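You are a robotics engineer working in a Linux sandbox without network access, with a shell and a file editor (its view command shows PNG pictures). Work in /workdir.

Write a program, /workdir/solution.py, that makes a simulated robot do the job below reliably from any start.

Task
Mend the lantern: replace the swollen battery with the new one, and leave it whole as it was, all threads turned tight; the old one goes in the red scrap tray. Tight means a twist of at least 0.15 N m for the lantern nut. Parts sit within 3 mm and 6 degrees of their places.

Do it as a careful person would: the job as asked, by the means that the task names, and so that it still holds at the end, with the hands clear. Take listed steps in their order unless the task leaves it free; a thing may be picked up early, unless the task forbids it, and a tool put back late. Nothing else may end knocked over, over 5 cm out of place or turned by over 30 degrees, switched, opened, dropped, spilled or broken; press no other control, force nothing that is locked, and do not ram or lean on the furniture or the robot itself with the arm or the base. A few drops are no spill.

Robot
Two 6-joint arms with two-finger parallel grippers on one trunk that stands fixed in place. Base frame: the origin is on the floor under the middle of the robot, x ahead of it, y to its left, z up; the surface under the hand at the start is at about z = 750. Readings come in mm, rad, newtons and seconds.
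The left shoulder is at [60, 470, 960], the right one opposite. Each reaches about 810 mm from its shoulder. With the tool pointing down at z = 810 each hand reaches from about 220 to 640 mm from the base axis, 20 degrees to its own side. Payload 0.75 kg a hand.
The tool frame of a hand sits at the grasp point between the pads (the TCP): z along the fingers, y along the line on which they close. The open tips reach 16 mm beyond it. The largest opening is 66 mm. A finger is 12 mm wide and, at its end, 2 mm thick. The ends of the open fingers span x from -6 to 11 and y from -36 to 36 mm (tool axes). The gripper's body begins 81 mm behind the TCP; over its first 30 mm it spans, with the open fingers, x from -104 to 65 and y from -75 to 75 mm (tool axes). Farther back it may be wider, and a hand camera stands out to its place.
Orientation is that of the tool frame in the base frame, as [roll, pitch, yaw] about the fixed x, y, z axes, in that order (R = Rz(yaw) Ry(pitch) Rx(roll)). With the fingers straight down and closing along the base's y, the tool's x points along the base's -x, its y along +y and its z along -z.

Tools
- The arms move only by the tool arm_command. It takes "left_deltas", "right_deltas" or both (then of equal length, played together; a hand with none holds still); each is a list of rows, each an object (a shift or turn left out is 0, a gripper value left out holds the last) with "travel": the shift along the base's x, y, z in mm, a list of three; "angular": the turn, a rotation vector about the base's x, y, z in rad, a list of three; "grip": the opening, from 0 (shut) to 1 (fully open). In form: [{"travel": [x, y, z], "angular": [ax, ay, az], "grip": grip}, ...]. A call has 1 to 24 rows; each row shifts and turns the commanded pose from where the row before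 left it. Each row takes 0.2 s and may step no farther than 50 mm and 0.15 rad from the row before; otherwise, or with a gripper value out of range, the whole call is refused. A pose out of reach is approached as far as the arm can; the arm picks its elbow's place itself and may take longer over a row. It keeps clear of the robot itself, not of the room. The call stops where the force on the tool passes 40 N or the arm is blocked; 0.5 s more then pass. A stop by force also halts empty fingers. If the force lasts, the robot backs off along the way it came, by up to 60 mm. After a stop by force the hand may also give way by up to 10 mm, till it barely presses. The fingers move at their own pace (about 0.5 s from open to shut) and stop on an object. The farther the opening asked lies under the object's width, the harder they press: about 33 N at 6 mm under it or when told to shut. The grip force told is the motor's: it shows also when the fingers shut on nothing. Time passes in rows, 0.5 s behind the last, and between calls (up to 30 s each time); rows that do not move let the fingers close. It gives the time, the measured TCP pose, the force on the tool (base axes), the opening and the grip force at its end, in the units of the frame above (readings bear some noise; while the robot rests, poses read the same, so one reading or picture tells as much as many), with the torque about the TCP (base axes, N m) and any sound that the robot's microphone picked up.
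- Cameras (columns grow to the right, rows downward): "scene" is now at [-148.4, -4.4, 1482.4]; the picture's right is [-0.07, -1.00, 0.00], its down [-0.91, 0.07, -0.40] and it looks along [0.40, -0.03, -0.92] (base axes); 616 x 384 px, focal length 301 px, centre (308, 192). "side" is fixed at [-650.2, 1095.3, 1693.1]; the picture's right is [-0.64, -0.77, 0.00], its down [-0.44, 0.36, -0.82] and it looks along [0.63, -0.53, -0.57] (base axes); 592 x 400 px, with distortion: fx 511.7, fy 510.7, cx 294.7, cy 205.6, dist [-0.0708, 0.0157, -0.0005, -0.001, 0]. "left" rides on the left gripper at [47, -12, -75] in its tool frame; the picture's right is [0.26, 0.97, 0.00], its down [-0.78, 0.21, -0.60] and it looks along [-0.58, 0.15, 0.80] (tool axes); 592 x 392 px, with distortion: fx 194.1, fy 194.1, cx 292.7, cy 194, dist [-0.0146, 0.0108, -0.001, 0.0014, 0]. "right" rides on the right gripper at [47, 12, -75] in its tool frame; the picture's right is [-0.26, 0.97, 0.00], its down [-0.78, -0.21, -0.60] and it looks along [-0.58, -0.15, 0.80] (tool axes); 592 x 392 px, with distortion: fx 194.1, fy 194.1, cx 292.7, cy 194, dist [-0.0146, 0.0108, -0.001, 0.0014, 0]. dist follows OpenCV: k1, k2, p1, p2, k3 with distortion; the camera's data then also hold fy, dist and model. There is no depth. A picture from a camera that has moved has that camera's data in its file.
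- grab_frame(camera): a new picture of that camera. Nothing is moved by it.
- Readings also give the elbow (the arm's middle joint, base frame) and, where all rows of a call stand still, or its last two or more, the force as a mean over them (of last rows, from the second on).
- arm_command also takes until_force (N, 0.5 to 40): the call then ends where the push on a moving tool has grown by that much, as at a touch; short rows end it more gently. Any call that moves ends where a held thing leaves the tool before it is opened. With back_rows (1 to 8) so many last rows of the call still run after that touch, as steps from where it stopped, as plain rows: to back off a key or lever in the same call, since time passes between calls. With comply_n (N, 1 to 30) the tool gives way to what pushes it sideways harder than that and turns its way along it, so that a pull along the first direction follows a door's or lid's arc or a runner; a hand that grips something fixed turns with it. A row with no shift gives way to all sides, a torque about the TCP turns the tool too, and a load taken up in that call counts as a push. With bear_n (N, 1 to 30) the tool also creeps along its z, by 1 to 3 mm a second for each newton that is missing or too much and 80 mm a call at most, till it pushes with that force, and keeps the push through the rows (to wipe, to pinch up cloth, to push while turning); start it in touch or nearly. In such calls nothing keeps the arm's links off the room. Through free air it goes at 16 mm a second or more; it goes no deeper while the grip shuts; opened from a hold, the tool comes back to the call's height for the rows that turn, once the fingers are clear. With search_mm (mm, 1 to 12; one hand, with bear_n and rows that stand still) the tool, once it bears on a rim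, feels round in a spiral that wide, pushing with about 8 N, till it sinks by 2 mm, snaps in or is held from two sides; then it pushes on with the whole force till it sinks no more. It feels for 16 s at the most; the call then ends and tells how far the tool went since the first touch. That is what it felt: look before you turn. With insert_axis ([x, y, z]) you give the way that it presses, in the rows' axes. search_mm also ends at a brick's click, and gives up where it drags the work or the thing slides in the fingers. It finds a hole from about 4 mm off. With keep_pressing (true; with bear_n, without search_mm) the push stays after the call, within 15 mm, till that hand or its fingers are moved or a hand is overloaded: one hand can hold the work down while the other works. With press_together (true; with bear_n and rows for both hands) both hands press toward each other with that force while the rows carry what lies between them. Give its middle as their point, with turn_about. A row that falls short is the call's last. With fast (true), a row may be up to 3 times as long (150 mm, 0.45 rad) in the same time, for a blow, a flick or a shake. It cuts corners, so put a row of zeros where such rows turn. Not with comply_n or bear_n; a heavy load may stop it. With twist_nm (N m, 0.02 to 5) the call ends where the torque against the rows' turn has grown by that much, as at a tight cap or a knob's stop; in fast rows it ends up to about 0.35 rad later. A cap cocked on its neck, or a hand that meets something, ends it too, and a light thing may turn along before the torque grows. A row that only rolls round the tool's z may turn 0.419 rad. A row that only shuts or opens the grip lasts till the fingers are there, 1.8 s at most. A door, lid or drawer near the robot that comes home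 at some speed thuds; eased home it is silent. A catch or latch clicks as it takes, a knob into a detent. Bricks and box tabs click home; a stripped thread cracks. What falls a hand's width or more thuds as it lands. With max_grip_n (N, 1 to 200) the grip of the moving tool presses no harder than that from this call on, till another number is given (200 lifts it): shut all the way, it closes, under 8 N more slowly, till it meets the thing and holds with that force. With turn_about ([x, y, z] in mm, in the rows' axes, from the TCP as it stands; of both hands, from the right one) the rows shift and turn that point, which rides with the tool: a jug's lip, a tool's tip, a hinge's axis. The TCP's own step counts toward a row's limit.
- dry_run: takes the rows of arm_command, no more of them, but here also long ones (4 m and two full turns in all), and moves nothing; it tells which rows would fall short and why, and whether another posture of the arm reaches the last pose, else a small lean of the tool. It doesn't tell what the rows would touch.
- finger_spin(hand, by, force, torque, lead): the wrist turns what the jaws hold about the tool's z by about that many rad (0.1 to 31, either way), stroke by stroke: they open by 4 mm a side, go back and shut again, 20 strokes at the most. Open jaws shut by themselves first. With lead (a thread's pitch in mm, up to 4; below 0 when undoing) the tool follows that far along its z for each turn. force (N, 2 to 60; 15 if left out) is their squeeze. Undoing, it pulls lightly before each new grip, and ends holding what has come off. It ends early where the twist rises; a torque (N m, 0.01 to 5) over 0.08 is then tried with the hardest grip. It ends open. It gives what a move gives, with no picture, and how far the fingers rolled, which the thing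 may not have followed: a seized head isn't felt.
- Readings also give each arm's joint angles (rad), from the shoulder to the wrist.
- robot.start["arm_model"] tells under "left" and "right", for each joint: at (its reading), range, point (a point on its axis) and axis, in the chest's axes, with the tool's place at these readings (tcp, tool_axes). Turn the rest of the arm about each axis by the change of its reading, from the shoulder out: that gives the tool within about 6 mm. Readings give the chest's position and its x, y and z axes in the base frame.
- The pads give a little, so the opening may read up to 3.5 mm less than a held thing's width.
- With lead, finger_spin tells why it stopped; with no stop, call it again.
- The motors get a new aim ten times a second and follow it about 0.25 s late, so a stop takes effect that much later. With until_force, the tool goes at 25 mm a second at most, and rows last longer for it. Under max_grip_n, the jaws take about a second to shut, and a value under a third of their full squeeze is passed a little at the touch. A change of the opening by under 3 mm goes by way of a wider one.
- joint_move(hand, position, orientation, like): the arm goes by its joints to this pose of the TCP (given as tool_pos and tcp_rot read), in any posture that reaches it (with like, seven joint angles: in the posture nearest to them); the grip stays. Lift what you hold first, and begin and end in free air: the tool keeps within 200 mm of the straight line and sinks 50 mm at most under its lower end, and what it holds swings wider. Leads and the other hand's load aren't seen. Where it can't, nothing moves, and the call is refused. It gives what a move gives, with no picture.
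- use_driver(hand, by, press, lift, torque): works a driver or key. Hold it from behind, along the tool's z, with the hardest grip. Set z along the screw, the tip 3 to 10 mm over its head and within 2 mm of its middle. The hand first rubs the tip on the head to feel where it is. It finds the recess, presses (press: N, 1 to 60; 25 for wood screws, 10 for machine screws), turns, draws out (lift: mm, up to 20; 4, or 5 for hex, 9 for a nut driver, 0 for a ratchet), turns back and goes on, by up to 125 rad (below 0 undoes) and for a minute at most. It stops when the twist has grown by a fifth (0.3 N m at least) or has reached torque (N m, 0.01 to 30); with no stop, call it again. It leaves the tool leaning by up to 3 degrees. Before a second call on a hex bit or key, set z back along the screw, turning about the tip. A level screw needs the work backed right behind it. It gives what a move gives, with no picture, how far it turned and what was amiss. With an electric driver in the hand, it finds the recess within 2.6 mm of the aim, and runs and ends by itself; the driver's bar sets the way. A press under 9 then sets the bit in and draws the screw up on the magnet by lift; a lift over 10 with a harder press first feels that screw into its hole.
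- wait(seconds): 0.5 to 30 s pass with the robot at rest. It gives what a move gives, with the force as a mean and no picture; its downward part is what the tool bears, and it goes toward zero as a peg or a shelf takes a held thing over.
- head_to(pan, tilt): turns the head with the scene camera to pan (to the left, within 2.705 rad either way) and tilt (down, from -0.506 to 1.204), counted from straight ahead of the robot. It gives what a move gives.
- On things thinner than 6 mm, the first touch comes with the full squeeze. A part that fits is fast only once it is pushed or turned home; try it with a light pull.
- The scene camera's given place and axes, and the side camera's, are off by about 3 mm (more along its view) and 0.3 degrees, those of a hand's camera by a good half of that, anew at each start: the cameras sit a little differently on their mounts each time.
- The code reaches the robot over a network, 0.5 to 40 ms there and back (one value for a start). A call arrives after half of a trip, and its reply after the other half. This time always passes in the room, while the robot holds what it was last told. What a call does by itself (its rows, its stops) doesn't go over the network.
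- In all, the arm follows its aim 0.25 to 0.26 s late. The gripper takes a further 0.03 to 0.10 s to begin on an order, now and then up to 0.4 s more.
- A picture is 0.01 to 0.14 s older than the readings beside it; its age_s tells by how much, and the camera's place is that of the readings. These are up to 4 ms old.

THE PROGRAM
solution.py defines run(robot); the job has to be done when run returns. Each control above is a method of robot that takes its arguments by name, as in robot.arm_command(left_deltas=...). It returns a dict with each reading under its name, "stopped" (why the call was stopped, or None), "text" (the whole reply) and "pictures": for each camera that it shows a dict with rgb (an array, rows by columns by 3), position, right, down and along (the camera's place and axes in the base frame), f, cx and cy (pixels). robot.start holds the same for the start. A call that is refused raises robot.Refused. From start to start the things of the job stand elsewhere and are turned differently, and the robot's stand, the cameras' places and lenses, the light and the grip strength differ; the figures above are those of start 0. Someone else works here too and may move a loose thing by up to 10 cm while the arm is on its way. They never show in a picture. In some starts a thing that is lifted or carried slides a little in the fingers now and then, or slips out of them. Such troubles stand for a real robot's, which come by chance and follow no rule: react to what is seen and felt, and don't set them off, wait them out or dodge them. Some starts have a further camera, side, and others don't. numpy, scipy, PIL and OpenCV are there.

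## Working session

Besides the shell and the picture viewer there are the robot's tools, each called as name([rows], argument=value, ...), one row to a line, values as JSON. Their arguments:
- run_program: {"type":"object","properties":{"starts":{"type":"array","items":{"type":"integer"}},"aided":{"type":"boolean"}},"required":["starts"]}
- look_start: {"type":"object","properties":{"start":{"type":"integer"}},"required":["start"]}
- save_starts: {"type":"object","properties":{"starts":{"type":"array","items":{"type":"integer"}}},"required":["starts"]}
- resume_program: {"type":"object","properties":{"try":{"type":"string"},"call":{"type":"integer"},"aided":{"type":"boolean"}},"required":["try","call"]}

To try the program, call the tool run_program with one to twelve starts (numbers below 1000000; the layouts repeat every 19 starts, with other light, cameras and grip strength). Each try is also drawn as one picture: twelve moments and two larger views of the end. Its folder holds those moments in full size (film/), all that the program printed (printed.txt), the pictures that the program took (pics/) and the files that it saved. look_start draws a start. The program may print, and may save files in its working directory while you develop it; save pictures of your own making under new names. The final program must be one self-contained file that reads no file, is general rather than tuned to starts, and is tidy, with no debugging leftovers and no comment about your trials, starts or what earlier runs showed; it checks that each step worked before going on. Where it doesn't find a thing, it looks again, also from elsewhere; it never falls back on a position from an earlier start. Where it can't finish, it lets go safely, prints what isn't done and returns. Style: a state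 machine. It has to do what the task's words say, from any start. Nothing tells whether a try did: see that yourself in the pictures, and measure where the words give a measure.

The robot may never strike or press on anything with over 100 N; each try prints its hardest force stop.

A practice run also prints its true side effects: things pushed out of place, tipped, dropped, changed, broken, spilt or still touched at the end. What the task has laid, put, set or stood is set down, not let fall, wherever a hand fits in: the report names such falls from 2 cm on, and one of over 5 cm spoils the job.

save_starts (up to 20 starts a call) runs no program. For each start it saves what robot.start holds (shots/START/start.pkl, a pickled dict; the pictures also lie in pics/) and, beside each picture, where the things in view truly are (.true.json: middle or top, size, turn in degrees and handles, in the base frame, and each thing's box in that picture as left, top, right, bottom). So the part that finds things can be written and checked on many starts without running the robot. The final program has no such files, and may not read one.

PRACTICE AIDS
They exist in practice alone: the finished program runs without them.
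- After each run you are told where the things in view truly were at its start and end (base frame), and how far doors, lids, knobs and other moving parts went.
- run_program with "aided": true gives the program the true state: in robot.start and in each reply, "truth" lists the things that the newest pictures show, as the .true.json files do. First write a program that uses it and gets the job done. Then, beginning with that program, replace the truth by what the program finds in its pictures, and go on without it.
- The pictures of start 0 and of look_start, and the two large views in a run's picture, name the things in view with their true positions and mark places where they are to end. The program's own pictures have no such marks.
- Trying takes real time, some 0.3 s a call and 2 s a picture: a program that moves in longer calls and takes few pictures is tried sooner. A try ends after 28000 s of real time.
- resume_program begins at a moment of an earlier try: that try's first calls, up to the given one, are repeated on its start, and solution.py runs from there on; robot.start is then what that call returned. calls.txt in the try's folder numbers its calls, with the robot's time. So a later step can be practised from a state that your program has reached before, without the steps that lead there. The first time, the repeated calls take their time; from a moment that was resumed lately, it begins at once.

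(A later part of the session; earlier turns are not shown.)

```bash
cd /workdir; wc -l src/*.py; ls runs; cat src/a_geom.py src/b_picture.py
```

```text
  172 src/a_geom.py
   92 src/b_picture.py
   80 src/c_shapes.py
  278 src/d_world.py
  209 src/e_arm.py
  152 src/f_plan.py
  234 src/g_hands.py
  217 src/h_job.py
 1434 total
002_start0
003_start0
004_start1
004_start4
005_start0
006_start0
006_start15
007_start0
007_start4
008_start0
008_start15
009_start0
009_start14
009_start15
"""Mend the lantern: swap its swollen battery for the new one and close it again.

The arms' readings are only roughly true, so one Kalman filter keeps the arms' errors, the cameras'
mounts and the poses of all things, and every picture corrects it by the edges of known shapes.
A state machine takes the lantern apart, changes the battery and puts it together again.
Lengths are in mm, angles in rad, poses are 4 x 4 matrices in the robot's base frame.
"""
from collections import Counter, namedtuple

import cv2
import numpy as np
from scipy.ndimage import gaussian_filter1d
from scipy.spatial import ConvexHull, cKDTree
from scipy.spatial.transform import Rotation

# ---------------------------------------------------------------------------------------- geometry

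X, Y, Z = np.eye(3)
DOWN = np.diag([-1.0, 1.0, -1.0])


def unit(v):
    return v / np.maximum(np.linalg.norm(v, axis=-1, keepdims=True), 1e-12)


def wrap(angle):
    return (angle + np.pi) % (2 * np.pi) - np.pi


def turn(vector):
    return cv2.Rodrigues(np.asarray(vector, float))[0]


def turn_of(matrix):
    return Rotation.from_matrix(matrix[:3, :3]).as_rotvec()


def pose(position=(0, 0, 0), axes=np.eye(3)):
    T = np.eye(4)
    T[:3, :3], T[:3, 3] = axes, position
    return T


def upright(position, yaw=0.0):
    return pose(position, turn(Z * yaw))


def inverse(T):
    return pose(-T[:3, :3].T @ T[:3, 3], T[:3, :3].T)


def apply(T, points):
    return np.asarray(points, float) @ T[:3, :3].T + T[:3, 3]


def shifted(T, by):
    return pose(T[:3, 3] + by, T[:3, :3])


def yaw_of(T):
    return np.arctan2(T[1, 0] - T[0, 1], T[0, 0] + T[1, 1])


def apart(A, B):
    """Level distance between two poses."""
    return np.linalg.norm(A[:2, 3] - B[:2, 3])


def nearest_rotation(matrix):
    u, _, v = np.linalg.svd(matrix)
    return u @ v


class Block:
    """A box, or the upright cylinder that fills it."""

    def __init__(self, low, high, is_round=False):
        self.low, self.high, self.is_round = np.array(low, float), np.array(high, float), is_round
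        self.middle, self.half = (self.low + self.high) / 2, (self.high - self.low) / 2

    def distance(self, points):
        d = np.abs(points - self.middle)
        if self.is_round:
            d = np.column_stack([np.hypot(d[:, 0], d[:, 1]) - self.half[0], d[:, 2] - self.half[2]])
        else:
            d = d - self.half
        return np.linalg.norm(np.maximum(d, 0), axis=1) + np.minimum(d.max(1), 0)

    def entry(self, eye, points):
        """Where each sight line enters the block (0 at the eye, 1 at the point), or infinity."""
        ray = points - eye
        ray = np.where(np.abs(ray) < 1e-9, 1e-9, ray)
        a, b = (self.low - eye) / ray, (self.high - eye) / ray
        near, far = np.minimum(a, b), np.maximum(a, b)
        if self.is_round:
            off, square = eye[:2] - self.middle[:2], (ray[:, :2] ** 2).sum(1)
            mid = -ray[:, :2] @ off / square
            room = mid ** 2 - (off @ off - self.half[0] ** 2) / square
            half = np.sign(room) * np.sqrt(np.abs(room))
            near[:, :2], far[:, :2] = (mid - half)[:, None], (mid + half)[:, None]
        near, far = near.max(1), far.min(1)
        return np.where((near < far) & (far > 0), near, np.inf)

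    def skin(self, step=9.0):
        """Points spread over the block's surface."""
        counts = np.ceil(2 * self.half / step).astype(int) + 1
        grid = np.stack(np.meshgrid(*[np.linspace(-1, 1, n) for n in counts]), -1).reshape(-1, 3)
        grid = grid[np.abs(grid).max(1) > 0.999]
        if self.is_round:
            grid[:, :2] = unit(grid[:, :2]) * np.abs(grid[:, :2]).max(1, keepdims=True)
        return self.middle + grid * self.half


def room(solids, T, points):
    """The least distance between these solids at pose T and the points."""
    local = apply(inverse(T), points)
    local = local[np.abs(local[:, :2]).max(1) < 135]
    return min(solid.distance(local).min(initial=100) for solid in solids)


def box(half_x, half_y, bottom, top):
    return Block((-half_x, -half_y, bottom), (half_x, half_y, top))


def drum(radius, bottom, top):
    return Block((-radius, -radius, bottom), (radius, radius, top), is_round=True)


# Edges are rows of five vectors: a point, the edge's direction, the way out of the shape, and the
# normals of the two faces that meet there. An edge shows where just one of them faces the eye.

def line(a, b, out, face, other_face=(0, 0, 0), step=3.0):
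    a, b = np.array(a, float), np.array(b, float)
    count = max(3, round(np.linalg.norm(b - a) / step))
    share = (np.arange(count)[:, None] + 1) / (count + 1)
    rest = np.array([unit(b - a), out, face, other_face], float)
    return np.concatenate([(a + (b - a) * share)[:, None], np.tile(rest, (count, 1, 1))], 1)


def box_outline(block, step=3.0):
    lines = []
    for k in range(3):
        along, u, v = np.roll(np.eye(3), -k, 0)
        for m, n in ((u, v), (u, -v), (-u, v), (-u, -v)):
            corner = block.middle + (m + n) * block.half
            lines.append(line(corner - along * block.half, corner + along * block.half, m + n, m, n, step))
    return np.concatenate(lines)


def ring(radius, height, face=Z, wall=False, count=36):
    angle = np.arange(count) * 2 * np.pi / count
    out = np.column_stack([np.cos(angle), np.sin(angle), 0 * angle])
    face = np.tile(face, (count, 1))
    return np.stack([out * radius + Z * height, np.cross(Z, out), out + face * wall, face, out * wall], 1)


def drum_outline(radius, bottom, top, count=36):
    return np.concatenate([ring(radius, top, Z, True, count), ring(radius, bottom, -Z, True, count)])


def patch(middle, u, v):
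    """The border of a flat rectangular mark with half sides u and v; it faces along u x v."""
    middle, u, v = np.array([middle, u, v], float)
    face = unit(np.cross(u, v))
    return np.concatenate([line(middle + a - b, middle + a + b, unit(a), face, step=2.0)
                           for a, b in ((u, v), (-u, v), (v, u), (-v, u))])


def moved(T, edges):
    edges = edges @ T[:3, :3].T
    edges[:, 0] += T[:3, 3]
    return edges


# ---------------------------------------------------------------------------------------- pictures

# For each channel: its least value on the colour that it tells, and the least step at an edge.
LEVELS = dict(green=5, warm=22, azure=35, blue=25, light=50, dark=180)
STEPS = dict(green=11, warm=25, azure=25, blue=18, light=30)


class Picture:
    """One camera picture, split into the colour channels that the shapes are told by."""

    def __init__(self, data):
        r, g, b = np.moveaxis(np.asarray(data['rgb'], np.float32)[..., :3], -1, 0)
        self.channels = dict(green=g - (r + b) / 2, warm=r - 0.6 * g - 0.4 * b, azure=b - r, blue=b - g,
                             light=(r + g + b) / 3, dark=255 - (r + g + b) / 3)
        self.height, self.width = r.shape
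        self.given = pose(data['position'],
                          nearest_rotation(np.column_stack([data['right'], data['down'], data['along']])))
        self.focal = np.array([data['f'], data.get('fy', data['f'])])
        self.centre = np.array([data['cx'], data['cy']]) - 0.5
        self.distortion = np.array(data.get('dist', np.zeros(5)), float)
        self.open = np.zeros(r.shape, np.uint8)
        self.open[3:-3, 3:-3] = 1

    def project(self, points):
        """Pixels of points that are given in the camera's own frame."""
        flat = np.clip(points[..., :2] / np.maximum(points[..., 2:], 1.0), -3, 3)
        x, y = flat[..., 0], flat[..., 1]
        k1, k2, p1, p2, k3 = self.distortion
        rr = x * x + y * y
        gain = 1 + rr * (k1 + rr * (k2 + rr * k3))
        bent = np.stack([x * gain + 2 * p1 * x * y + p2 * (rr + 2 * x * x),
                         y * gain + 2 * p2 * x * y + p1 * (rr + 2 * y * y)], -1)
        return bent * self.focal + self.centre

    def read(self, image, pixels):
        column = np.clip(np.rint(pixels[..., 0]), 0, self.width - 1).astype(int)
        row = np.clip(np.rint(pixels[..., 1]), 0, self.height - 1).astype(int)
        return image[row, column]

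    def shows(self, pixels):
        return self.read(self.open, pixels) > 0

    def cover(self, points):
        """Marks what lies within the hull of these camera-frame points as hidden."""
        hull = cv2.convexHull(np.rint(self.project(points)).astype(np.int32))
        cv2.fillConvexPoly(self.open, hull, 0)
        cv2.polylines(self.open, [hull], True, 0, 5)

    def trace(self, edges):
        """Pixels and outward pixel normals of camera-frame edges."""
        pixels = self.project(edges[..., 0, :])
        along = unit(self.project(edges[..., 0, :] + 0.05 * edges[..., 1, :]) - pixels)
        normals = along[..., ::-1] * [1, -1]
        out = self.project(edges[..., 0, :] + 0.05 * edges[..., 2, :]) - pixels
        return pixels, normals * np.where((out * normals).sum(-1, keepdims=True) < 0, -1, 1)

    def find_edges(self, feature, pixels, normals, reach):
        """How far along each normal the feature's colour step lies, and whether there is one."""
        offsets = np.arange(-np.ceil(reach.max()) - 3, np.ceil(reach.max()) + 3.1, 0.5)
        profile = 0
        for side in (-1, 0, 1):
            at = (pixels + side * normals[:, ::-1] * [1, -1])[:, None] + offsets[:, None] * normals[:, None]
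            profile += cv2.remap(self.channels[feature.channel], at.astype(np.float32), None,
                                 cv2.INTER_LINEAR, borderMode=cv2.BORDER_REPLICATE) / 3
        slope = -2 * feature.sign * gaussian_filter1d(profile, 1.2, axis=1, order=1)
        peak = (slope >= np.roll(slope, 1, 1)) & (slope > np.roll(slope, -1, 1))
        far = np.abs(offsets) / reach[:, None]
        merit = np.where(peak & (far <= 1), slope * np.exp(-0.5 * far ** 2), 0)
        rows, best = np.arange(len(pixels)), np.clip(merit.argmax(1), 1, len(offsets) - 2)
        a, b, c = (slope[rows, best + k] for k in (-1, 0, 1))
        found = (merit[rows, best] > 0) & (b > STEPS[feature.channel] / 4)
        return offsets[best] + 0.25 * (a - c) / np.minimum(a - 2 * b + c, -1e-6), found

    def has_step(self, feature, pixels, normals, span):
        """Whether the feature's colour lies `span` pixels to one side of each edge and not to the other."""
        image, step = self.channels[feature.channel], normals * (feature.sign * span)[..., None]
        high, low = self.read(image, pixels - step), self.read(image, pixels + step)
        return (high > LEVELS[feature.channel]) & (low < np.minimum(0.55 * high, high - STEPS[feature.channel]))

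    def support(self, feature, T, shifts, grain):
        """How many of a feature's edges show and should show, at its camera-frame pose T plus each shift."""
        edges = np.repeat(moved(T, feature.edges)[None], len(shifts), 0).astype(np.float32)
        edges[:, :, 0] += shifts[:, None]
        facing = np.einsum('ijk,ijlk->ijl', edges[:, :, 0], edges[:, :, 3:]) < 0
        which, _ = chosen = np.nonzero(facing[..., 0] != facing[..., 1])
        edges = edges[chosen]
        pixels, normals = self.trace(edges)
        shown = self.shows(pixels)
        hit = self.has_step(feature, pixels, normals, np.maximum(0.8 * grain * self.focal[0] / edges[:, 0, 2], 1.3))
        return np.array([np.bincount(which, counted, len(shifts)) for counted in (shown & hit, shown)])
```

```bash
cd /workdir; cat src/c_shapes.py
```

```text
# ------------------------------------------------------------------------------------------ shapes

# A feature's channel is higher inside its edges than outside (sign 1) or lower (sign -1). `blur` is
# how well its edges are defined, in pixels. `against` names the only background that it shows on.
Feature = namedtuple('Feature', 'edges channel sign blur against', defaults=(1, 0.4, None))

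# The TCP's height over a thing's foot, the gap when it is held and when it is let go, and the
# tool's yaws against the thing and the lean that gives its camera the best view.
Grip = namedtuple('Grip', 'height width opening yaws lean', defaults=(0.0,))

# A shape's origin is the middle of its foot. `marks` are points with the channel that is high there,
# `grain` the step for searching it and `period` the turn after which it looks the same (0: round).
Shape = namedtuple('Shape', 'name solids features marks grain period grip', defaults=(None,))

TABLE, FLOOR = 750.0, 756.0    # heights of the table and of the repair board's floor
ROD_TIP, RIM, LIP = 149.0, 50.0, 54.0    # heights on the lantern's base
ALL_ROUND = np.arange(16) * np.pi / 8


def terminal(y, channel):
    return Feature(patch((0, y, 62.3), X * 8.4, Y * 5.4), channel)


BOARD = Shape('repair board', [], [Feature(box_outline(box(210, 105, -6, 3.5), 8), 'azure')],
              [((x, 0, 0), 'azure') for x in (-170, 170)], 12, np.pi)
TRAY = Shape('scrap tray', [box(60, 60, 0, 30)], [Feature(box_outline(box(60, 60, 0, 28.5), 6), 'warm')],
             [((0, 0, 4), 'warm')], 7, np.pi / 2)
BASE = Shape('lantern base', [box(50, 29, 0, RIM), drum(3, RIM, ROD_TIP)],
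             [Feature(box_outline(box(50, 29, 0, RIM)), 'green', against='no green')],
             [((x, 0, RIM), 'green') for x in (-48, 48)], 3, np.pi)
DECK = Shape('lantern deck', [box(50, 29, 0, 24), drum(24.5, 24, 26.4), drum(11, 26, 78)],
             [Feature(box_outline(box(50, 29, 0, 24)), 'green', against='no green'),
              Feature(drum_outline(24.5, 24, 26.4), 'green', -1, 0.6),
              Feature(ring(3.7, 78, count=16), 'light', -1)],
             [((x, 0, 24), 'green') for x in (-40, 40)], 4, np.pi,
             Grip(72, 20, 38, [side * np.pi / 2 + skew for side in (1, -1) for skew in (0, -0.3, 0.3)], -0.4))
GLOBE = Shape('lantern globe', [drum(27.5, 0, 60), drum(29, 60, 65.4), drum(14, 65, 67.5)],
              [Feature(drum_outline(29, 60.3, 65.4, 48), 'green', against='no green'),
               Feature(ring(3.5, 68, count=16), 'green', -1)],
              [((x, 0, 67), 'green') for x in (-20, 20)], 3, 0, Grip(65, 55.5, 66, ALL_ROUND))
NUT = Shape('lantern nut', [drum(13.5, 0, 16)],
            [Feature(drum_outline(13.1, 0, 16.6, 47), 'warm', blur=0.9),
             Feature(ring(3.1, 16, count=16), 'light', -1)],
            [((0, 8, 16), 'warm')], 2, 0, Grip(18.5, 26.5, 38, ALL_ROUND))
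NEW = Shape('new battery', [box(11, 17, 0, 62)],
            [Feature(box_outline(box(11, 17, 0, 62)), 'azure', -1, against=BOARD.name),
             terminal(-10.1, 'warm'), terminal(10.1, 'blue')],
            [((0, -10.1, 62), 'warm'), ((0, 0, 8), 'dark')], 2.5, 2 * np.pi, Grip(67, 33, 43, (0, np.pi), -0.2))
OLD = Shape('swollen battery', [box(12, 17, 0, 62)],
            [Feature(box_outline(box(11.5, 17, 0, 62)), 'azure', -1, 0.9, BOARD.name),
             Feature(box_outline(box(11.5, 17, 0, 62)), 'warm', -1, 0.9, TRAY.name), terminal(-10.1, 'warm')],
            NEW.marks, 2.5, 2 * np.pi, NEW.grip)


def finger_edges(gap):
    """The straight parts of both fingers' outlines, as the hand's camera sees them."""
    h, lines = gap / 2, []
    for side in ([1, 1, 1], [1, -1, 1]):
        for a, b, out in (((9, h + 3.6, 13.6), (14, h + 14.6, -11), X),
                          ((-2.2, h + 0.3, 12.8), (-15.4, h + 3.95, -24), -Y),
                          ((9.5, h + 0.05, 16), (0, h, 16), -Y)):
            lines.append(line(a, b, out, -Z, step=2.0) * side)
    return np.concatenate(lines)


def finger_hulls(gap):
    """Points whose hull in the hand's camera covers one finger, for each finger."""
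    points = np.array([(10.5, 0, 16), (-1, 0, 16), (9, 3, 16), (14.5, 16, -14), (-15.4, 4, -24), (-28, 7, -60),
                       (19, 28, -32), (19, 45, -36), (0, 50, -75), (-28, 50, -75)]) + Y * gap / 2
    return points, points * [1, -1, 1]


def gripper_solids(gap):
    solids = [Block((-104, -75, -260), (65, 75, -81)), Block((30, -35, -81), (65, 35, -68))]
    for low, high in (((-6, 0, 0), (12, 9, 16)), ((-14, 0, -20), (16, 20, 0)), ((-36, 0, -81), (28, 42, -20))):
        low, high = np.array([low, high]) + Y * gap / 2
        solids += [Block(low, high), Block((low[0], -high[1], low[2]), (high[0], -low[1], high[2]))]
    return solids
```

```bash
cd /workdir; cat src/d_world.py
```

```text
# -------------------------------------------------------------------------------------- estimation

# Standard deviations of a pose: three turns, then three shifts, in the axes of what it rides on.
SLIDING = np.array([0, 0, 0.04, 3, 3, 0])
SEATED = np.array([0.002, 0.002, 0.008, 0.3, 0.3, 0.2])
LOOSE = np.array([0.03, 0.03, 0.05, 2, 2, 2.5])
GRIPPED = np.array([0.012, 0.04, 0.03, 1.5, 0.7, 1.5])


def cross_matrix(v):
    return np.cross(np.eye(3), v)


def nudged(T, change):
    return pose(T[:3, 3] + change[3:], turn(change[:3]) @ T[:3, :3])


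def twist_matrix(axes, point):
    """Maps a turn about `point` and a shift, both given in `axes`, to a twist about the origin."""
    return np.block([[axes, np.zeros((3, 3))], [cross_matrix(point) @ axes, axes]])


class Frame:
    """An estimated pose that rides on a parent frame, or on none."""

    def __init__(self, world, anchor, spread, parent=None):
        self.world, self.anchor, self.parent = world, anchor, parent
        self.slots = world.allot(spread)

    def carrier(self):
        return self.parent.pose() if self.parent else np.eye(4)

    def local(self):
        return nudged(self.anchor, self.world.state[self.slots])

    def pose(self):
        return self.carrier() @ self.local()

    def jacobian(self):
        """The frame's twist for each change of the world's state."""
        J = self.parent.jacobian() if self.parent else np.zeros((6, len(self.world.state)))
        J[:, self.slots] += twist_matrix(self.carrier()[:3, :3], self.pose()[:3, 3])
        return J


class Head:
    """The scene camera's place as the robot gives it."""

    def __init__(self, world):
        self.world, self.given = world, np.eye(4)
        self.camera = Frame(world, np.eye(4), [0.005] * 3 + [3, 3, 4], self)

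    def pose(self):
        return self.given

    def jacobian(self):
        return np.zeros((6, len(self.world.state)))


class Thing(Frame):
    """A thing of the job. It stands free, sits on another thing or is held."""

    def __init__(self, world, shape, level=FLOOR):
        super().__init__(world, np.eye(4), np.zeros(6))
        self.shape, self.name, self.level, self.known, self.doubtful = shape, shape.name, level, False, False
        self.skin = np.concatenate([solid.skin() for solid in shape.solids] or [np.zeros((0, 3))])

    def family(self):
        return [self] + [thing for thing in self.world.things if thing.parent is self and thing.known]

    def points(self):
        return apply(self.pose(), self.skin)

    def loosen(self, spread):
        spread = np.array(spread, float)
        if not self.shape.period and not self.parent:
            spread[2] = 0
        self.world.covariance[self.slots, self.slots] += spread ** 2

    def put(self, local, spread, parent=None):
        """Forgets the thing's pose and starts anew from this one."""
        world = self.world
        self.anchor, self.parent, self.known = local, parent, True
        world.state[self.slots] = world.covariance[self.slots, :] = world.covariance[:, self.slots] = 0
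        self.loosen(spread)

    def hand_over(self, parent, spread):
        """Lets the thing ride on another parent from where it is."""
        world, here, J = self.world, self.pose(), self.jacobian()
        self.parent = parent
        self.anchor, world.state[self.slots] = inverse(self.carrier()) @ here, 0
        change = np.eye(len(world.state))
        change[self.slots] = np.linalg.solve(twist_matrix(self.carrier()[:3, :3], here[:3, 3]),
                                             J - parent.jacobian())
        world.covariance = change @ world.covariance @ change.T
        self.loosen(spread)


class World:
    """The Kalman filter over all frames, and the ways to see things in a picture."""

    def __init__(self):
        self.state, self.covariance, self.things = np.zeros(0), np.zeros((0, 0)), []
        self.board, self.tray = self.add(BOARD), self.add(TRAY, TABLE)
        self.base, self.deck, self.globe, self.nut, self.new, self.old = (
            self.add(shape) for shape in (BASE, DECK, GLOBE, NUT, NEW, OLD))
        self.green = self.base, self.deck, self.globe

    def add(self, shape, level=FLOOR):
        self.things.append(Thing(self, shape, level))
        return self.things[-1]

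    def allot(self, spread):
        slots = len(self.state) + np.arange(len(spread))
        self.state = np.pad(self.state, (0, len(spread)))
        self.covariance = np.pad(self.covariance, (0, len(spread)))
        self.covariance[slots, slots] = np.square(spread)
        return slots

    def save(self):
        return self.state.copy(), self.covariance.copy(), [(t.anchor, t.parent, t.known) for t in self.things]

    def restore(self, saved):
        self.state, self.covariance = saved[0].copy(), saved[1].copy()
        for thing, kept in zip(self.things, saved[2]):
            thing.anchor, thing.parent, thing.known = kept

    def on_board(self, points, margin=0.0):
        local = np.abs(apply(inverse(self.board.pose()), points))
        return (local[..., 0] < 210 - margin) & (local[..., 1] < 105 - margin)

    def outline(self, picture, camera, things):
        """The features of these things, cut down to the edges that the picture should show."""
        eye, to_camera = camera.pose()[:3, 3], inverse(camera.pose())
        blockers = [(thing, inverse(thing.pose())) for thing in self.things[1:] if thing.known]
        items = []
        for thing, feature in [(thing, feature) for thing in things for feature in thing.shape.features]:
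            edges = moved(thing.pose(), feature.edges)
            sight, seen = unit(edges[:, 0] - eye), apply(to_camera, edges[:, 0])
            facing, pixels = (sight[:, None] * edges[:, 3:]).sum(-1) < 0, picture.project(seen)
            keep = np.flatnonzero((facing[:, 0] != facing[:, 1]) & (seen[:, 2] > 20) & picture.shows(pixels)
                                  & (np.abs((sight * edges[:, 1]).sum(1)) < 0.93))
            if len(keep) < 6 or np.ptp(pixels, axis=0).max() < 4.5:
                continue
            keep = keep[::1 + int(1 / (np.median(np.linalg.norm(np.diff(pixels, axis=0), axis=1)) + 0.1))]
            beside = edges[keep, 0] + 1.2 * unit(edges[keep, 2])
            clear = np.ones(len(keep), bool)
            if feature.against == BOARD.name:
                clear = self.on_board(eye + (beside - eye) * (FLOOR - eye[2]) / (beside[:, 2:] - eye[2]), 2)
            for other, to_other in blockers:
                entry = np.min([solid.entry(*apply(to_other, [eye]), apply(to_other, beside))
                                for solid in other.shape.solids], axis=0)
                clear &= entry > 1 - 1.5 / np.linalg.norm(beside - eye, axis=1)
                if feature.against == BOARD.name or feature.against == 'no green' and other in self.green:
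                    clear &= np.isinf(entry)
                elif feature.against == other.name:
                    clear &= np.isfinite(entry)
            if clear.sum() >= 6:
                items.append((thing, feature._replace(edges=feature.edges[keep[clear]])))
        return items

    def fit(self, picture, camera, outline):
        """Corrects the state by the edges that `outline()` lists.

        Returns the share of those edges that were found where they belong, and how many there are.
        """
        prior, identity = self.state.copy(), np.eye(len(self.state))
        for stage, share in enumerate((1, 0.6, 0.3, 0.1, 0)):
            if stage % 2 == 0:
                items = outline()
            if not items:
                return 0.0, 0
            terms = [self.measure(picture, camera, frame, feature, share) for frame, feature in items]
            linear = self.state.copy()
            for narrowing in (1, 0.8, 0.6, 0.5):
                information, pull = 0 * identity, 0 * prior
                for (_, feature), (rows, J, offset, found, reach, _) in zip(items, terms):
                    scale = np.maximum(0.3 * reach * narrowing, feature.blur)
                    miss = (offset - rows @ (J @ (self.state - linear))) / scale
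                    weight = found / (scale * (1 + miss ** 2)) ** 2 * min(1, 20 / len(rows))
                    rows_1 = np.column_stack([rows, offset + rows @ (J @ (linear - prior))])
                    sums = weight @ rows_1    # blur widens or narrows each feature as a whole
                    moments = rows_1.T @ (rows_1 * weight[:, None]) - np.outer(sums, sums) / (weight.sum() + 20)
                    information += J.T @ moments[:6, :6] @ J
                    pull += J.T @ moments[:6, 6]
                posterior = np.linalg.solve(identity + self.covariance @ information, self.covariance)
                self.state = prior + posterior @ pull
        self.covariance = (posterior + posterior.T) / 2
        shares = [np.mean(found & stepped & (np.abs(offset) < 0.6 + feature.blur))
                  for (_, feature), (_, _, offset, found, _, stepped) in zip(items, terms)]
        counts = [len(feature.edges) for _, feature in items]
        return np.average(shares, weights=np.minimum(counts, 30)), sum(counts)

    def measure(self, picture, camera, frame, feature, share):
        """Looks for a feature's edges, as far off as `share` of their uncertainty allows."""
        view = camera.pose()
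        edges = moved(inverse(view) @ frame.pose(), feature.edges)
        pixels, normals = picture.trace(edges)
        slopes = ((picture.project(edges[:, :1] + 0.01 * np.eye(3)) - pixels[:, None]) * normals[:, None]).sum(-1)
        slopes = slopes @ view[:3, :3].T / 0.01
        rows = np.hstack([np.cross(apply(view, edges[:, 0]), slopes), slopes])
        J = frame.jacobian() - camera.jacobian()
        spread = np.sqrt(np.maximum((rows @ (J @ self.covariance @ J.T) * rows).sum(1), 0))
        reach = 1.6 + feature.blur + share * np.minimum(2.5 * spread, 30)
        offset, found = picture.find_edges(feature, pixels, normals, reach)
        return rows, J, offset, found, reach, picture.has_step(feature, pixels, normals, np.full(len(pixels), 2.0))

    def seeds(self, picture, camera, thing, height, channel, grain):
        """The points at this height over the work place where the picture has the channel's colour."""
        seeds = np.mgrid[150:760:grain, -600:600:grain].reshape(2, -1).T
        seeds = np.column_stack([seeds, np.full(len(seeds), thing.level + height)])
        if thing is not self.board:
            seeds = seeds[self.on_board(seeds, -330 if thing is self.tray else 0 if channel == 'dark' else -40)]
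        pixels = picture.project(apply(inverse(camera.pose()), seeds))
        return seeds[picture.shows(pixels) & (picture.read(picture.channels[channel], pixels) > LEVELS[channel])]

    def guesses(self, picture, camera, thing):
        """The few poses of a free-standing thing and its riders that suit the picture's colours best."""
        to_camera, shape = inverse(camera.pose()), thing.shape
        riders = [(t.shape, np.eye(4) if t is thing else t.local()) for t in thing.family()
                  if t is thing or t not in (self.old, self.new)]
        features = [(feature._replace(edges=feature.edges[::2 + len(feature.edges) // 100]), local)
                    for rider, local in riders for feature in rider.features[:None if rider.period > np.pi else 1]]
        top, on_top = max(riders, key=lambda rider: rider[1][2, 3])
        size = np.linalg.norm(shape.features[0].edges[:, 0, :2], axis=1).max()
        found = []
        for mark, channel in top.marks:
            mark = apply(on_top, mark)
            seeds = self.seeds(picture, camera, thing, mark[2], channel, shape.grain)
            for yaw in np.arange(0, shape.period or 1e-9, min(0.25, 1.2 * shape.grain / size + 0.03)):
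                spin = upright((0, 0, 0), yaw)
                places = seeds - apply(spin, mark)
                hits, shown = sum(picture.support(feature, to_camera @ spin @ local, places @ to_camera[:3, :3].T,
                                                  shape.grain) for feature, local in features)
                share = hits / (shown + 6)
                found += [(share[k], upright(places[k], yaw)) for k in np.argsort(-share)[:6]]
        best = []
        others = [t for t in self.things[1:] if t.known and not t.parent and not t.doubtful and t is not thing]
        for score, guess in sorted(found, key=lambda item: -item[0])[:60]:
            if (len(best) < 4 and score > 0.15
                    and all(apart(guess, T) > 10 or abs(wrap(yaw_of(guess) - yaw_of(T))) > 0.6 for T in best)
                    and all(room(t.shape.solids, t.pose(), apply(guess, thing.skin)) > -6 for t in others)):
                best.append(guess)
        return best

    def in_view(self, picture, camera, thing):
        """Whether the thing's middle should lie in the picture."""
        middle = apply(inverse(camera.pose()) @ thing.pose(), thing.skin.mean(0))
        return middle[2] > 20 and np.all(np.abs(picture.project(middle) / picture.centre - 1) < 0.97)

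    def locate(self, picture, camera, thing, search=False):
        """Updates a thing and its riders from the picture. Tells whether the picture shows it."""
        def attempt(handicap, enough):
            share, count = self.fit(picture, camera, lambda: self.outline(picture, camera, thing.family()))
            results.append((share * min(1, count / enough) - handicap * max(1, 60 / (count + 1)), self.save()))
            self.restore(before)
            return max(score for score, _ in results)

        before, results, best = self.save(), [], 0
        if thing.known:
            best = attempt(0, 20)
            for slack in (1, 3) if thing is not self.board and self.in_view(picture, camera, thing) else ():
                if best < 1 - 0.1 * slack:
                    thing.loosen(slack * (GRIPPED if thing.parent else SLIDING))
                    best = attempt(0.04 * slack, 20)
        if best < 0.72 and search and not thing.parent:
            for guess in self.guesses(picture, camera, thing):
                if thing.known:    # of the yaws that look alike, the nearest to the last one
                    period, change = thing.shape.period or 1e-6, yaw_of(thing.pose()) - yaw_of(guess)
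                    guess = guess @ upright((0, 0, 0), period * round(change / period))
                thing.put(guess, SLIDING * [1, 1, 2, *[thing.shape.grain / 3] * 3])
                best = attempt(0.08, 35)
        if best < 0.45:
            return False
        self.restore(max(results, key=lambda result: result[0])[1])
        return True
```

```bash
cd /workdir; cat src/e_arm.py src/f_plan.py
```

```text
# -------------------------------------------------------------------------------------------- arms

JOINTS = [0, 1, 3, 4, 5, 6]    # the moving joints among the seven that are read
FULL_GAP = 66.0
WRIST = 199.7    # from the wrist's middle to the TCP
REACH = 598.0    # from the shoulder to the wrist's middle
ROLL = 2.8    # the last joint's range, either way
DRIFT = np.array([0.002, 0.002, 0.002, 0.8, 0.8, 0.8])    # what the model of an arm's errors misses


class Setback(Exception):
    """A step did not work out. The job goes on from a fresh look."""


class Linkage:
    """An arm's joints, with their estimated errors: the tool's true pose for any readings."""

    def __init__(self, world, start, side):
        model, chest = start['arm_model'][side], np.array(start['chest position'])
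        self.zero, self.points, self.axes = (np.array(model[key], float)[JOINTS] for key in ('at', 'point', 'axis'))
        self.points, self.axes = self.points + chest, unit(self.axes)
        self.home = pose(model['tcp'] + chest, nearest_rotation(np.transpose(model['tool_axes'])))
        self.shoulder, self.angles, self.world = self.points[1], self.zero, world
        self.offsets = world.allot(np.full(6, 0.03))
        self.stand = world.allot(np.full(3, 3.0))
        self.drift = world.allot(DRIFT)

    def chain(self, angles):
        """The tool's pose at these exact angles, and each joint's twist."""
        T, axes, points = np.eye(4), [], []
        for axis, point, angle in zip(self.axes, self.points, angles - self.zero):
            axes.append(T[:3, :3] @ axis)
            points.append(apply(T, point))
            R = turn(axis * angle)
            T = T @ pose(point - R @ point, R)
        return T @ self.home, np.hstack([axes, np.cross(points, axes)]).T

    def unchain(self, goal, angles):
        """The exact angles near these that give the pose."""
        for _ in range(25):
            T, twists = self.chain(angles)
            J = np.vstack([twists[:3] * 300, twists[3:] - cross_matrix(T[:3, 3]) @ twists[:3]])
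            miss = np.r_[turn_of(goal @ inverse(T)) * 300, goal[:3, 3] - T[:3, 3]]
            if np.abs(miss).max() < 0.02:
                break
            step = np.linalg.solve(J.T @ J + np.eye(6), J.T @ miss)
            angles = angles + step * min(1, 0.2 / np.abs(step).max())
        return angles

    def errors(self):
        state = self.world.state
        return state[self.offsets], state[self.drift] + np.r_[0, 0, 0, state[self.stand]]

    def pose(self):
        offsets, drift = self.errors()
        return nudged(self.chain(self.angles + offsets)[0], drift)

    def solve(self, goal, near):
        """The readings at which the tool is truly at the goal."""
        offsets, drift = self.errors()
        return self.unchain(nudged(goal, -drift), near + offsets) - offsets

    def jacobian(self):
        T, twists = self.chain(self.angles + self.errors()[0])
        J = np.zeros((6, len(self.world.state)))
        J[:, self.offsets] = twists
        J[3:, self.stand] = np.eye(3)
        J[:, self.drift] = twist_matrix(np.eye(3), T[:3, 3])
        return J

    def wander(self, distance):
        """Lets the drift fade and grow unknown as the tool moves on."""
        world, kept = self.world, np.exp(-0.03 - distance / 400)
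        world.state[self.drift] *= kept
        world.covariance[self.drift, :] *= kept
        world.covariance[:, self.drift] *= kept
        world.covariance[self.drift, self.drift] += (1 - kept ** 2) * DRIFT ** 2


class Arm:
    """Moves one tool to true poses, leading each joint by what its friction makes it lag."""

    def __init__(self, robot, world, side):
        self.robot, self.side, self.load, self.parked, self.views = robot, side, None, False, 0
        self.tool = Linkage(world, robot.start, side)
        self.learned = np.zeros((2, 6))
        self.take(robot.start)
        self.command = self.last_view = self.reading
        self.mount = inverse(self.reading) @ Picture(robot.start['pictures'][side]).given
        self.camera = Frame(world, self.mount, [0.003] * 3 + [2.0] * 3, self.tool)

    def take(self, reply):
        side = self.side
        axes = Rotation.from_euler('xyz', reply[side + '_tcp_rot']).as_matrix()
        self.reading, self.joints = pose(reply[side + '_tool_pos'], axes), reply[side + '_joint angles']
        self.tool.angles = self.tool.unchain(self.reading, np.array(self.joints)[JOINTS])
        self.gap, self.stopped = reply[side + '_finger_gap'], reply.get('stopped')
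        self.twist = reply[side + '_wrist_torque'][2]

    def picture(self):
        picture = Picture(self.robot.grab_frame(camera=self.side)['pictures'][self.side])
        self.reading = picture.given @ inverse(self.mount)
        self.tool.angles = self.tool.unchain(self.reading, self.tool.angles)
        step = inverse(self.last_view) @ self.reading
        self.tool.wander(np.linalg.norm(step[:3, 3]) + 30 * np.linalg.norm(turn_of(step)))
        self.last_view, self.views = self.reading, self.views + 1
        return picture

    def pose(self):
        return self.tool.pose()

    def wrist(self, T):
        """From the shoulder to the wrist, with the tool at T."""
        return T[:3, 3] - WRIST * T[:3, 2] - self.tool.shoulder

    def heading(self, T):
        """The bearing of the arm and the roll of its wrist, with the tool at T."""
        x, y, _ = self.wrist(T)
        return np.arctan2(y, x), wrap(yaw_of(T[:3, :3] @ DOWN) - np.arctan2(y, x))

    def in_reach(self, T):
        """The pose, drawn level towards the shoulder as far as it lies out of reach."""
        x, y, z = self.wrist(T)
        return shifted(T, np.array([x, y, 0]) * min(0, np.sqrt(REACH ** 2 - z ** 2) / np.hypot(x, y) - 1))

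    def path(self, start, goal, step):
        """Poses along the straight way, easing in and out, with the wrist rolling within its range."""
        yaws = [sum(self.heading(T)) for T in (start, goal)]
        a, b = (np.r_[T[:3, 3], turn_of(turn(-Z * yaw) @ T[:3, :3] @ DOWN), yaw] for T, yaw in zip((start, goal), yaws))
        count = int(max(np.linalg.norm((b - a)[:3]) / step, np.linalg.norm((b - a)[3:]) / 0.13)) + 1
        shares = np.cumsum([0.5] + [1] * (count - 1) + [0.5]) / count if count > 1 else [1]
        return [self.in_reach(pose(v[:3], turn(Z * v[6]) @ turn(v[3:6]) @ DOWN))
                for v in (a + (b - a) * share for share in shares)]

    def lag(self, way):
        """By how much each joint's aim has to lead it, moving this way (-1, 0 or 1)."""
        sag = 8.3e-5 * np.linalg.norm(self.wrist(self.reading)[:2])
        ahead, back = self.learned + [[0.003, 0.002, 0.002, 0.004, 0.007, 0.005],
                                      [-0.003, -0.004 - sag, -0.018, -0.004, -0.007, -0.005]]
        return (ahead + back) / 2 + way * (ahead - back) / 2

    def send(self, rows, **options):
        """Plays rows. After a stop the robot takes the measured pose for the commanded one."""
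        self.parked = False
        for first in range(0, len(rows), 24):
            self.take(self.robot.arm_command(**{self.side + '_deltas': rows[first:first + 24]}, **options))
            if self.stopped:
                self.command = self.reading
                break

    def rows_to(self, aim):
        """The rows that take the command to these joint angles."""
        goal = self.tool.chain(aim)[0]
        travel, angular = goal[:3, 3] - self.command[:3, 3], turn_of(goal @ inverse(self.command))
        count = int(max(np.linalg.norm(travel) / 48, np.linalg.norm(angular) / 0.148)) + 1
        self.command = goal
        return [dict(travel=(travel / count).tolist(), angular=(angular / count).tolist()) for _ in range(count)]

    def line(self, goal, step=30.0, gap=None, free=True):
        """Moves straight to a true pose. `free` says that nothing will be touched on the way."""
        angles, rows = self.tool.angles, []
        for T in self.path(self.pose(), goal, step):
            following = self.tool.solve(T, angles)
            way = np.sign(following - angles) * (np.abs(following - angles) > 0.0008)
            angles = np.where(way, following, angles)
            rows += self.rows_to(angles + self.lag(way))
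        if gap is not None:
            rows[0]['grip'] = gap / FULL_GAP
        self.send(rows + [dict(travel=[0, 0, 0])])
        if self.stopped:
            raise Setback(f'the {self.side} arm was stopped: {self.stopped}')
        if free:
            short = np.clip(0.25 * (angles - self.tool.angles), -0.002, 0.002)
            self.learned = np.clip(self.learned + short * [way > 0, way < 0], -0.015, 0.015)

    def is_at(self, goal, level, height=2.0):
        here = self.pose()
        return (apart(here, goal) < level and abs(here[2, 3] - goal[2, 3]) < height
                and np.linalg.norm(turn_of(goal @ inverse(here))) < 0.012 * level)

    def settle(self, goal, level):
        """Corrects in free air until the tool is this near to the goal, or as near as it gets."""
        for _ in range(6):
            if not self.is_at(goal, level):
                self.line(goal)

    def bear(self, force=0.0):
        """Rows that make the tool press straight down with about this force, or rest."""
        lever = np.linalg.norm(self.wrist(self.reading)[:2])
        push = np.array([0, lever / 265e3, 290 / 227e3, 0, 0, 0]) * force
        return self.rows_to(self.tool.angles + self.lag(np.array([0, force > 0, 0, 0, 0, 0])) + push)

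    def roll(self, yaw, rate=0.41):
        """Rows that turn only the wrist's last joint, by this angle about the upward vertical."""
        count = int(abs(yaw) / rate) + 1
        vector = -self.command[:3, 2] * yaw
        self.command = pose(self.command[:3, 3], turn(vector) @ self.command[:3, :3])
        return [dict(angular=(vector / count).tolist()) for _ in range(count)]

    def grip(self, gap):
        self.send([dict(grip=gap / FULL_GAP)])

    def rest_at(self, position):
        """Goes by the joints to a pose nearby that is given outright, so that the command is exactly known."""
        self.take(self.robot.joint_move(hand=self.side, position=list(position), orientation=[np.pi, 0.0, np.pi],
                                        like=list(self.joints)))
        self.command, self.parked = self.reading if self.stopped else pose(position, DOWN), True


# ---------------------------------------------------------------------------------------- planning

# A place for a thing: its pose on what it will rest on (None: the work place), and how far above
# that pose the thing is free of it.
Place = namedtuple('Place', 'local parent rise')
Move = namedtuple('Move', 'arm hold place')


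def first(option):
    return option[0]


def pose_of(place):
    return place.parent.pose() @ place.local if place.parent else place.local


def raised(T, by):
    return shifted(T, Z * by)


def hold_of(thing, yaw, lean=0.0):
    """The tool's pose in the frame of a thing that it holds."""
    return pose(Z * thing.shape.grip.height, turn(Z * yaw) @ DOWN @ turn(Y * lean))


def shortfall(value, least, wish):
    """A cost that is 0 from `wish` up, grows to 1 at `least` and is infinite under that."""
    return np.inf if value < least else max(0, (wish - value) / (wish - least)) ** 2


class Planner:
    """Chooses arms, grips, free spots and clear ways."""

    def __init__(self, world, arms):
        self.world, self.arms = world, arms

    def obstacles(self, *ignored):
        """Points on all things, and on a wall for the leaflet that stands at the board's left end."""
        board = self.world.board.pose()
        wall = np.mgrid[0:1, -120:121:15, 0:271:15].reshape(3, -1).T + X * 225 * np.sign(board[1, 0])
        return np.concatenate([apply(board, wall)] + [thing.points() for thing in self.world.things
                                                      if thing.known and thing not in ignored])

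    def judge(self, thing, parent, slack=0.0):
        """A function for the cost of taking or leaving the thing at a place on this parent; infinite if it can't be."""
        near = [other for other in parent.family() if other is not thing] if parent else []
        around, beneath = self.obstacles(thing, *near), [other.points() for other in near]
        gripper = gripper_solids(thing.shape.grip.opening)

        def effort(arm, hold, place):
            T = pose_of(place) @ hold
            cost = (3 * shortfall(REACH - np.linalg.norm(arm.wrist(raised(T, place.rise))), -slack, 30)
                    + 3 * shortfall(np.linalg.norm(arm.wrist(T)[:2]), 200, 280)
                    + 3 * shortfall(ROLL - abs(arm.heading(T)[1]), -slack / 50, ROLL))
            if cost < np.inf and beneath:
                cost += 3 * shortfall(room(gripper, T, np.concatenate(beneath)), 1 - slack, 9)
            for lift in (0, 40, 80):
                if cost < np.inf:
                    P = arm.in_reach(raised(T, lift))
                    cost += 4 * shortfall(min(room(gripper, P, around),
                                              room(thing.shape.solids, P @ inverse(hold), around) + 3), 4 - slack, 25)
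            return cost
        return effort

    def holds(self, thing, places):
        """The ways to hold a thing at one of these places, as (cost, arm, hold), each arm's best first."""
        effort, options = self.judge(thing, places[0].parent), []
        grip = thing.shape.grip
        for arm in self.arms:
            found = [(min(effort(arm, hold, place) for place in places) + max(3 * (grip.lean - lean), 10 * (lean - grip.lean)),
                      arm, hold)
                     for lean in ((0,) if thing is self.world.nut else (0, -0.2, -0.4, 0.2, 0.4))
                     for yaw in grip.yaws for hold in [hold_of(thing, yaw, lean)]]
            options += sorted((option for option in found if option[0] < np.inf), key=first)[:16]
        return options

    def move(self, thing, holds, places, onward=None):
        """The best way to take a thing by one of these holds to one of these (cost, place) pairs, or None.

        With `onward`, it has to be possible to take it up from there by one of those holds.
        """
        effort = self.judge(thing, places[0][1].parent)
        options = [(taking + leaving + arm.parked, Move(arm, hold, place))
                   for taking, arm, hold in holds for leaving, place in places]
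        best, least, tried, ahead = None, np.inf, 0, {}
        for cost, move in sorted(options, key=first):
            if cost >= least or tried > 400:
                break
            if onward is not None and id(move.place) not in ahead:
                ahead[id(move.place)] = min([later + effort(arm, hold, move.place) for later, arm, hold in onward],
                                            default=np.inf)
            cost += ahead.get(id(move.place), 0)
            if cost < least:
                cost += effort(*move)
                tried += cost < np.inf
            if cost < least:
                best, least = move, cost
        return best

    def spots(self, thing, later=()):
        """Free places on the board, as (cost, place) pairs, that leave room for the things set aside later."""
        world, board = self.world, self.world.board.pose()
        taken = [apply(inverse(board), other.points())[:, :2] for other in world.things[1:]
                 if other.known and other is not thing and not other.parent]
        grid = np.mgrid[-190:191:10, -90:91:10].reshape(2, -1).T
        places = apply(board, np.column_stack([grid, 0 * grid[:, 0]]))
        far = np.array([np.linalg.norm(places[:, :2] - arm.tool.shoulder[:2], axis=1) for arm in self.arms])
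        for item in (*later, thing):
            is_battery, tree, options = item in (world.old, world.new), cKDTree(np.concatenate(taken)), []
            foot = item.skin[ConvexHull(item.skin[:, :2]).vertices]
            foot = np.concatenate([foot + share * (np.roll(foot, 1, 0) - foot) for share in (0, 0.33, 0.67)])
            reach = np.clip(((far.max(0) if is_battery else far[0]) - 510) / 50, 0, None) ** 2
            for yaw in np.arange(8) * np.pi / 4 if item.shape.period else [0]:
                outline = grid[:, None] + apply(upright((0, 0, 0), yaw), foot)[:, :2]
                gap = np.minimum(tree.query(outline)[0].min(1), tree.query(grid)[0] - 10)
                rim = ([210, 105] - np.abs(outline)).min((1, 2))
                cost = (8 * np.clip(1 - gap / (70 if item is world.nut else 40), 0, None) ** 2 + reach
                        + 3 * np.clip(1 - rim / 25, 0, None) ** 2 + np.minimum(gap, 100) / 100)
                cost += 4 * np.clip(1 - np.linalg.norm(places[:, :2] - world.base.pose()[:2, 3], axis=1) / 150, 0, None)
                options += [(cost[k], k, yaw, outline[k]) for k in np.flatnonzero((gap > 7) & (rim > 9))]
            options.sort(key=first)
            taken += [option[3] for option in options[:1]]
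        return [(cost, Place(upright(places[k], yaw_of(board) + yaw + extra), None, 20))
                for cost, k, yaw, _ in options[:50 if not thing.shape.period else 500]
                for extra in ([0] if thing.shape.period else np.arange(8) * np.pi / 4)]

    def route(self, arm, goal, gap):
        """The two corners of the lowest clear way to the goal: up, across and down."""
        start, load = arm.pose(), arm.load
        points, gripper = self.obstacles(load), gripper_solids(gap)
        lowest = max(start[2, 3], goal[2, 3], FLOOR + (0 if load or apart(start, goal) < 30 else 190))
        for height in np.arange(lowest, max(lowest + 1, 1110), 12):
            corners = [arm.in_reach(raised(T, height - T[2, 3])) for T in (start, goal)]
            if all(room(gripper, T, points) > 10 and (not load or room(load.shape.solids, T @ load.local(), points) > 10)
                   for T in arm.path(*corners, 12)):
                break
        return corners

    def sweep(self, arm, position):
        """The widest range of yaws through which the tool can roll here, or None."""
        bearing = arm.heading(pose(position, DOWN))[0]
        yaws = bearing + np.linspace(-2.65, 2.65, 54)
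        points, gripper = self.obstacles(*self.world.base.family(), self.world.nut), gripper_solids(NUT.grip.opening)
        rooms = np.array([room(gripper, pose(position, turn(Z * yaw) @ DOWN), points) for yaw in yaws])
        for margin in (15, 5, -5, -15):
            ends = np.flatnonzero(np.diff(np.r_[0, rooms > margin, 0])).reshape(-1, 2)
            first, last = max(ends, key=lambda run: run[1] - run[0], default=(0, 0))
            if last - first > 20:
                return yaws[first], yaws[last - 1]
        return None
```

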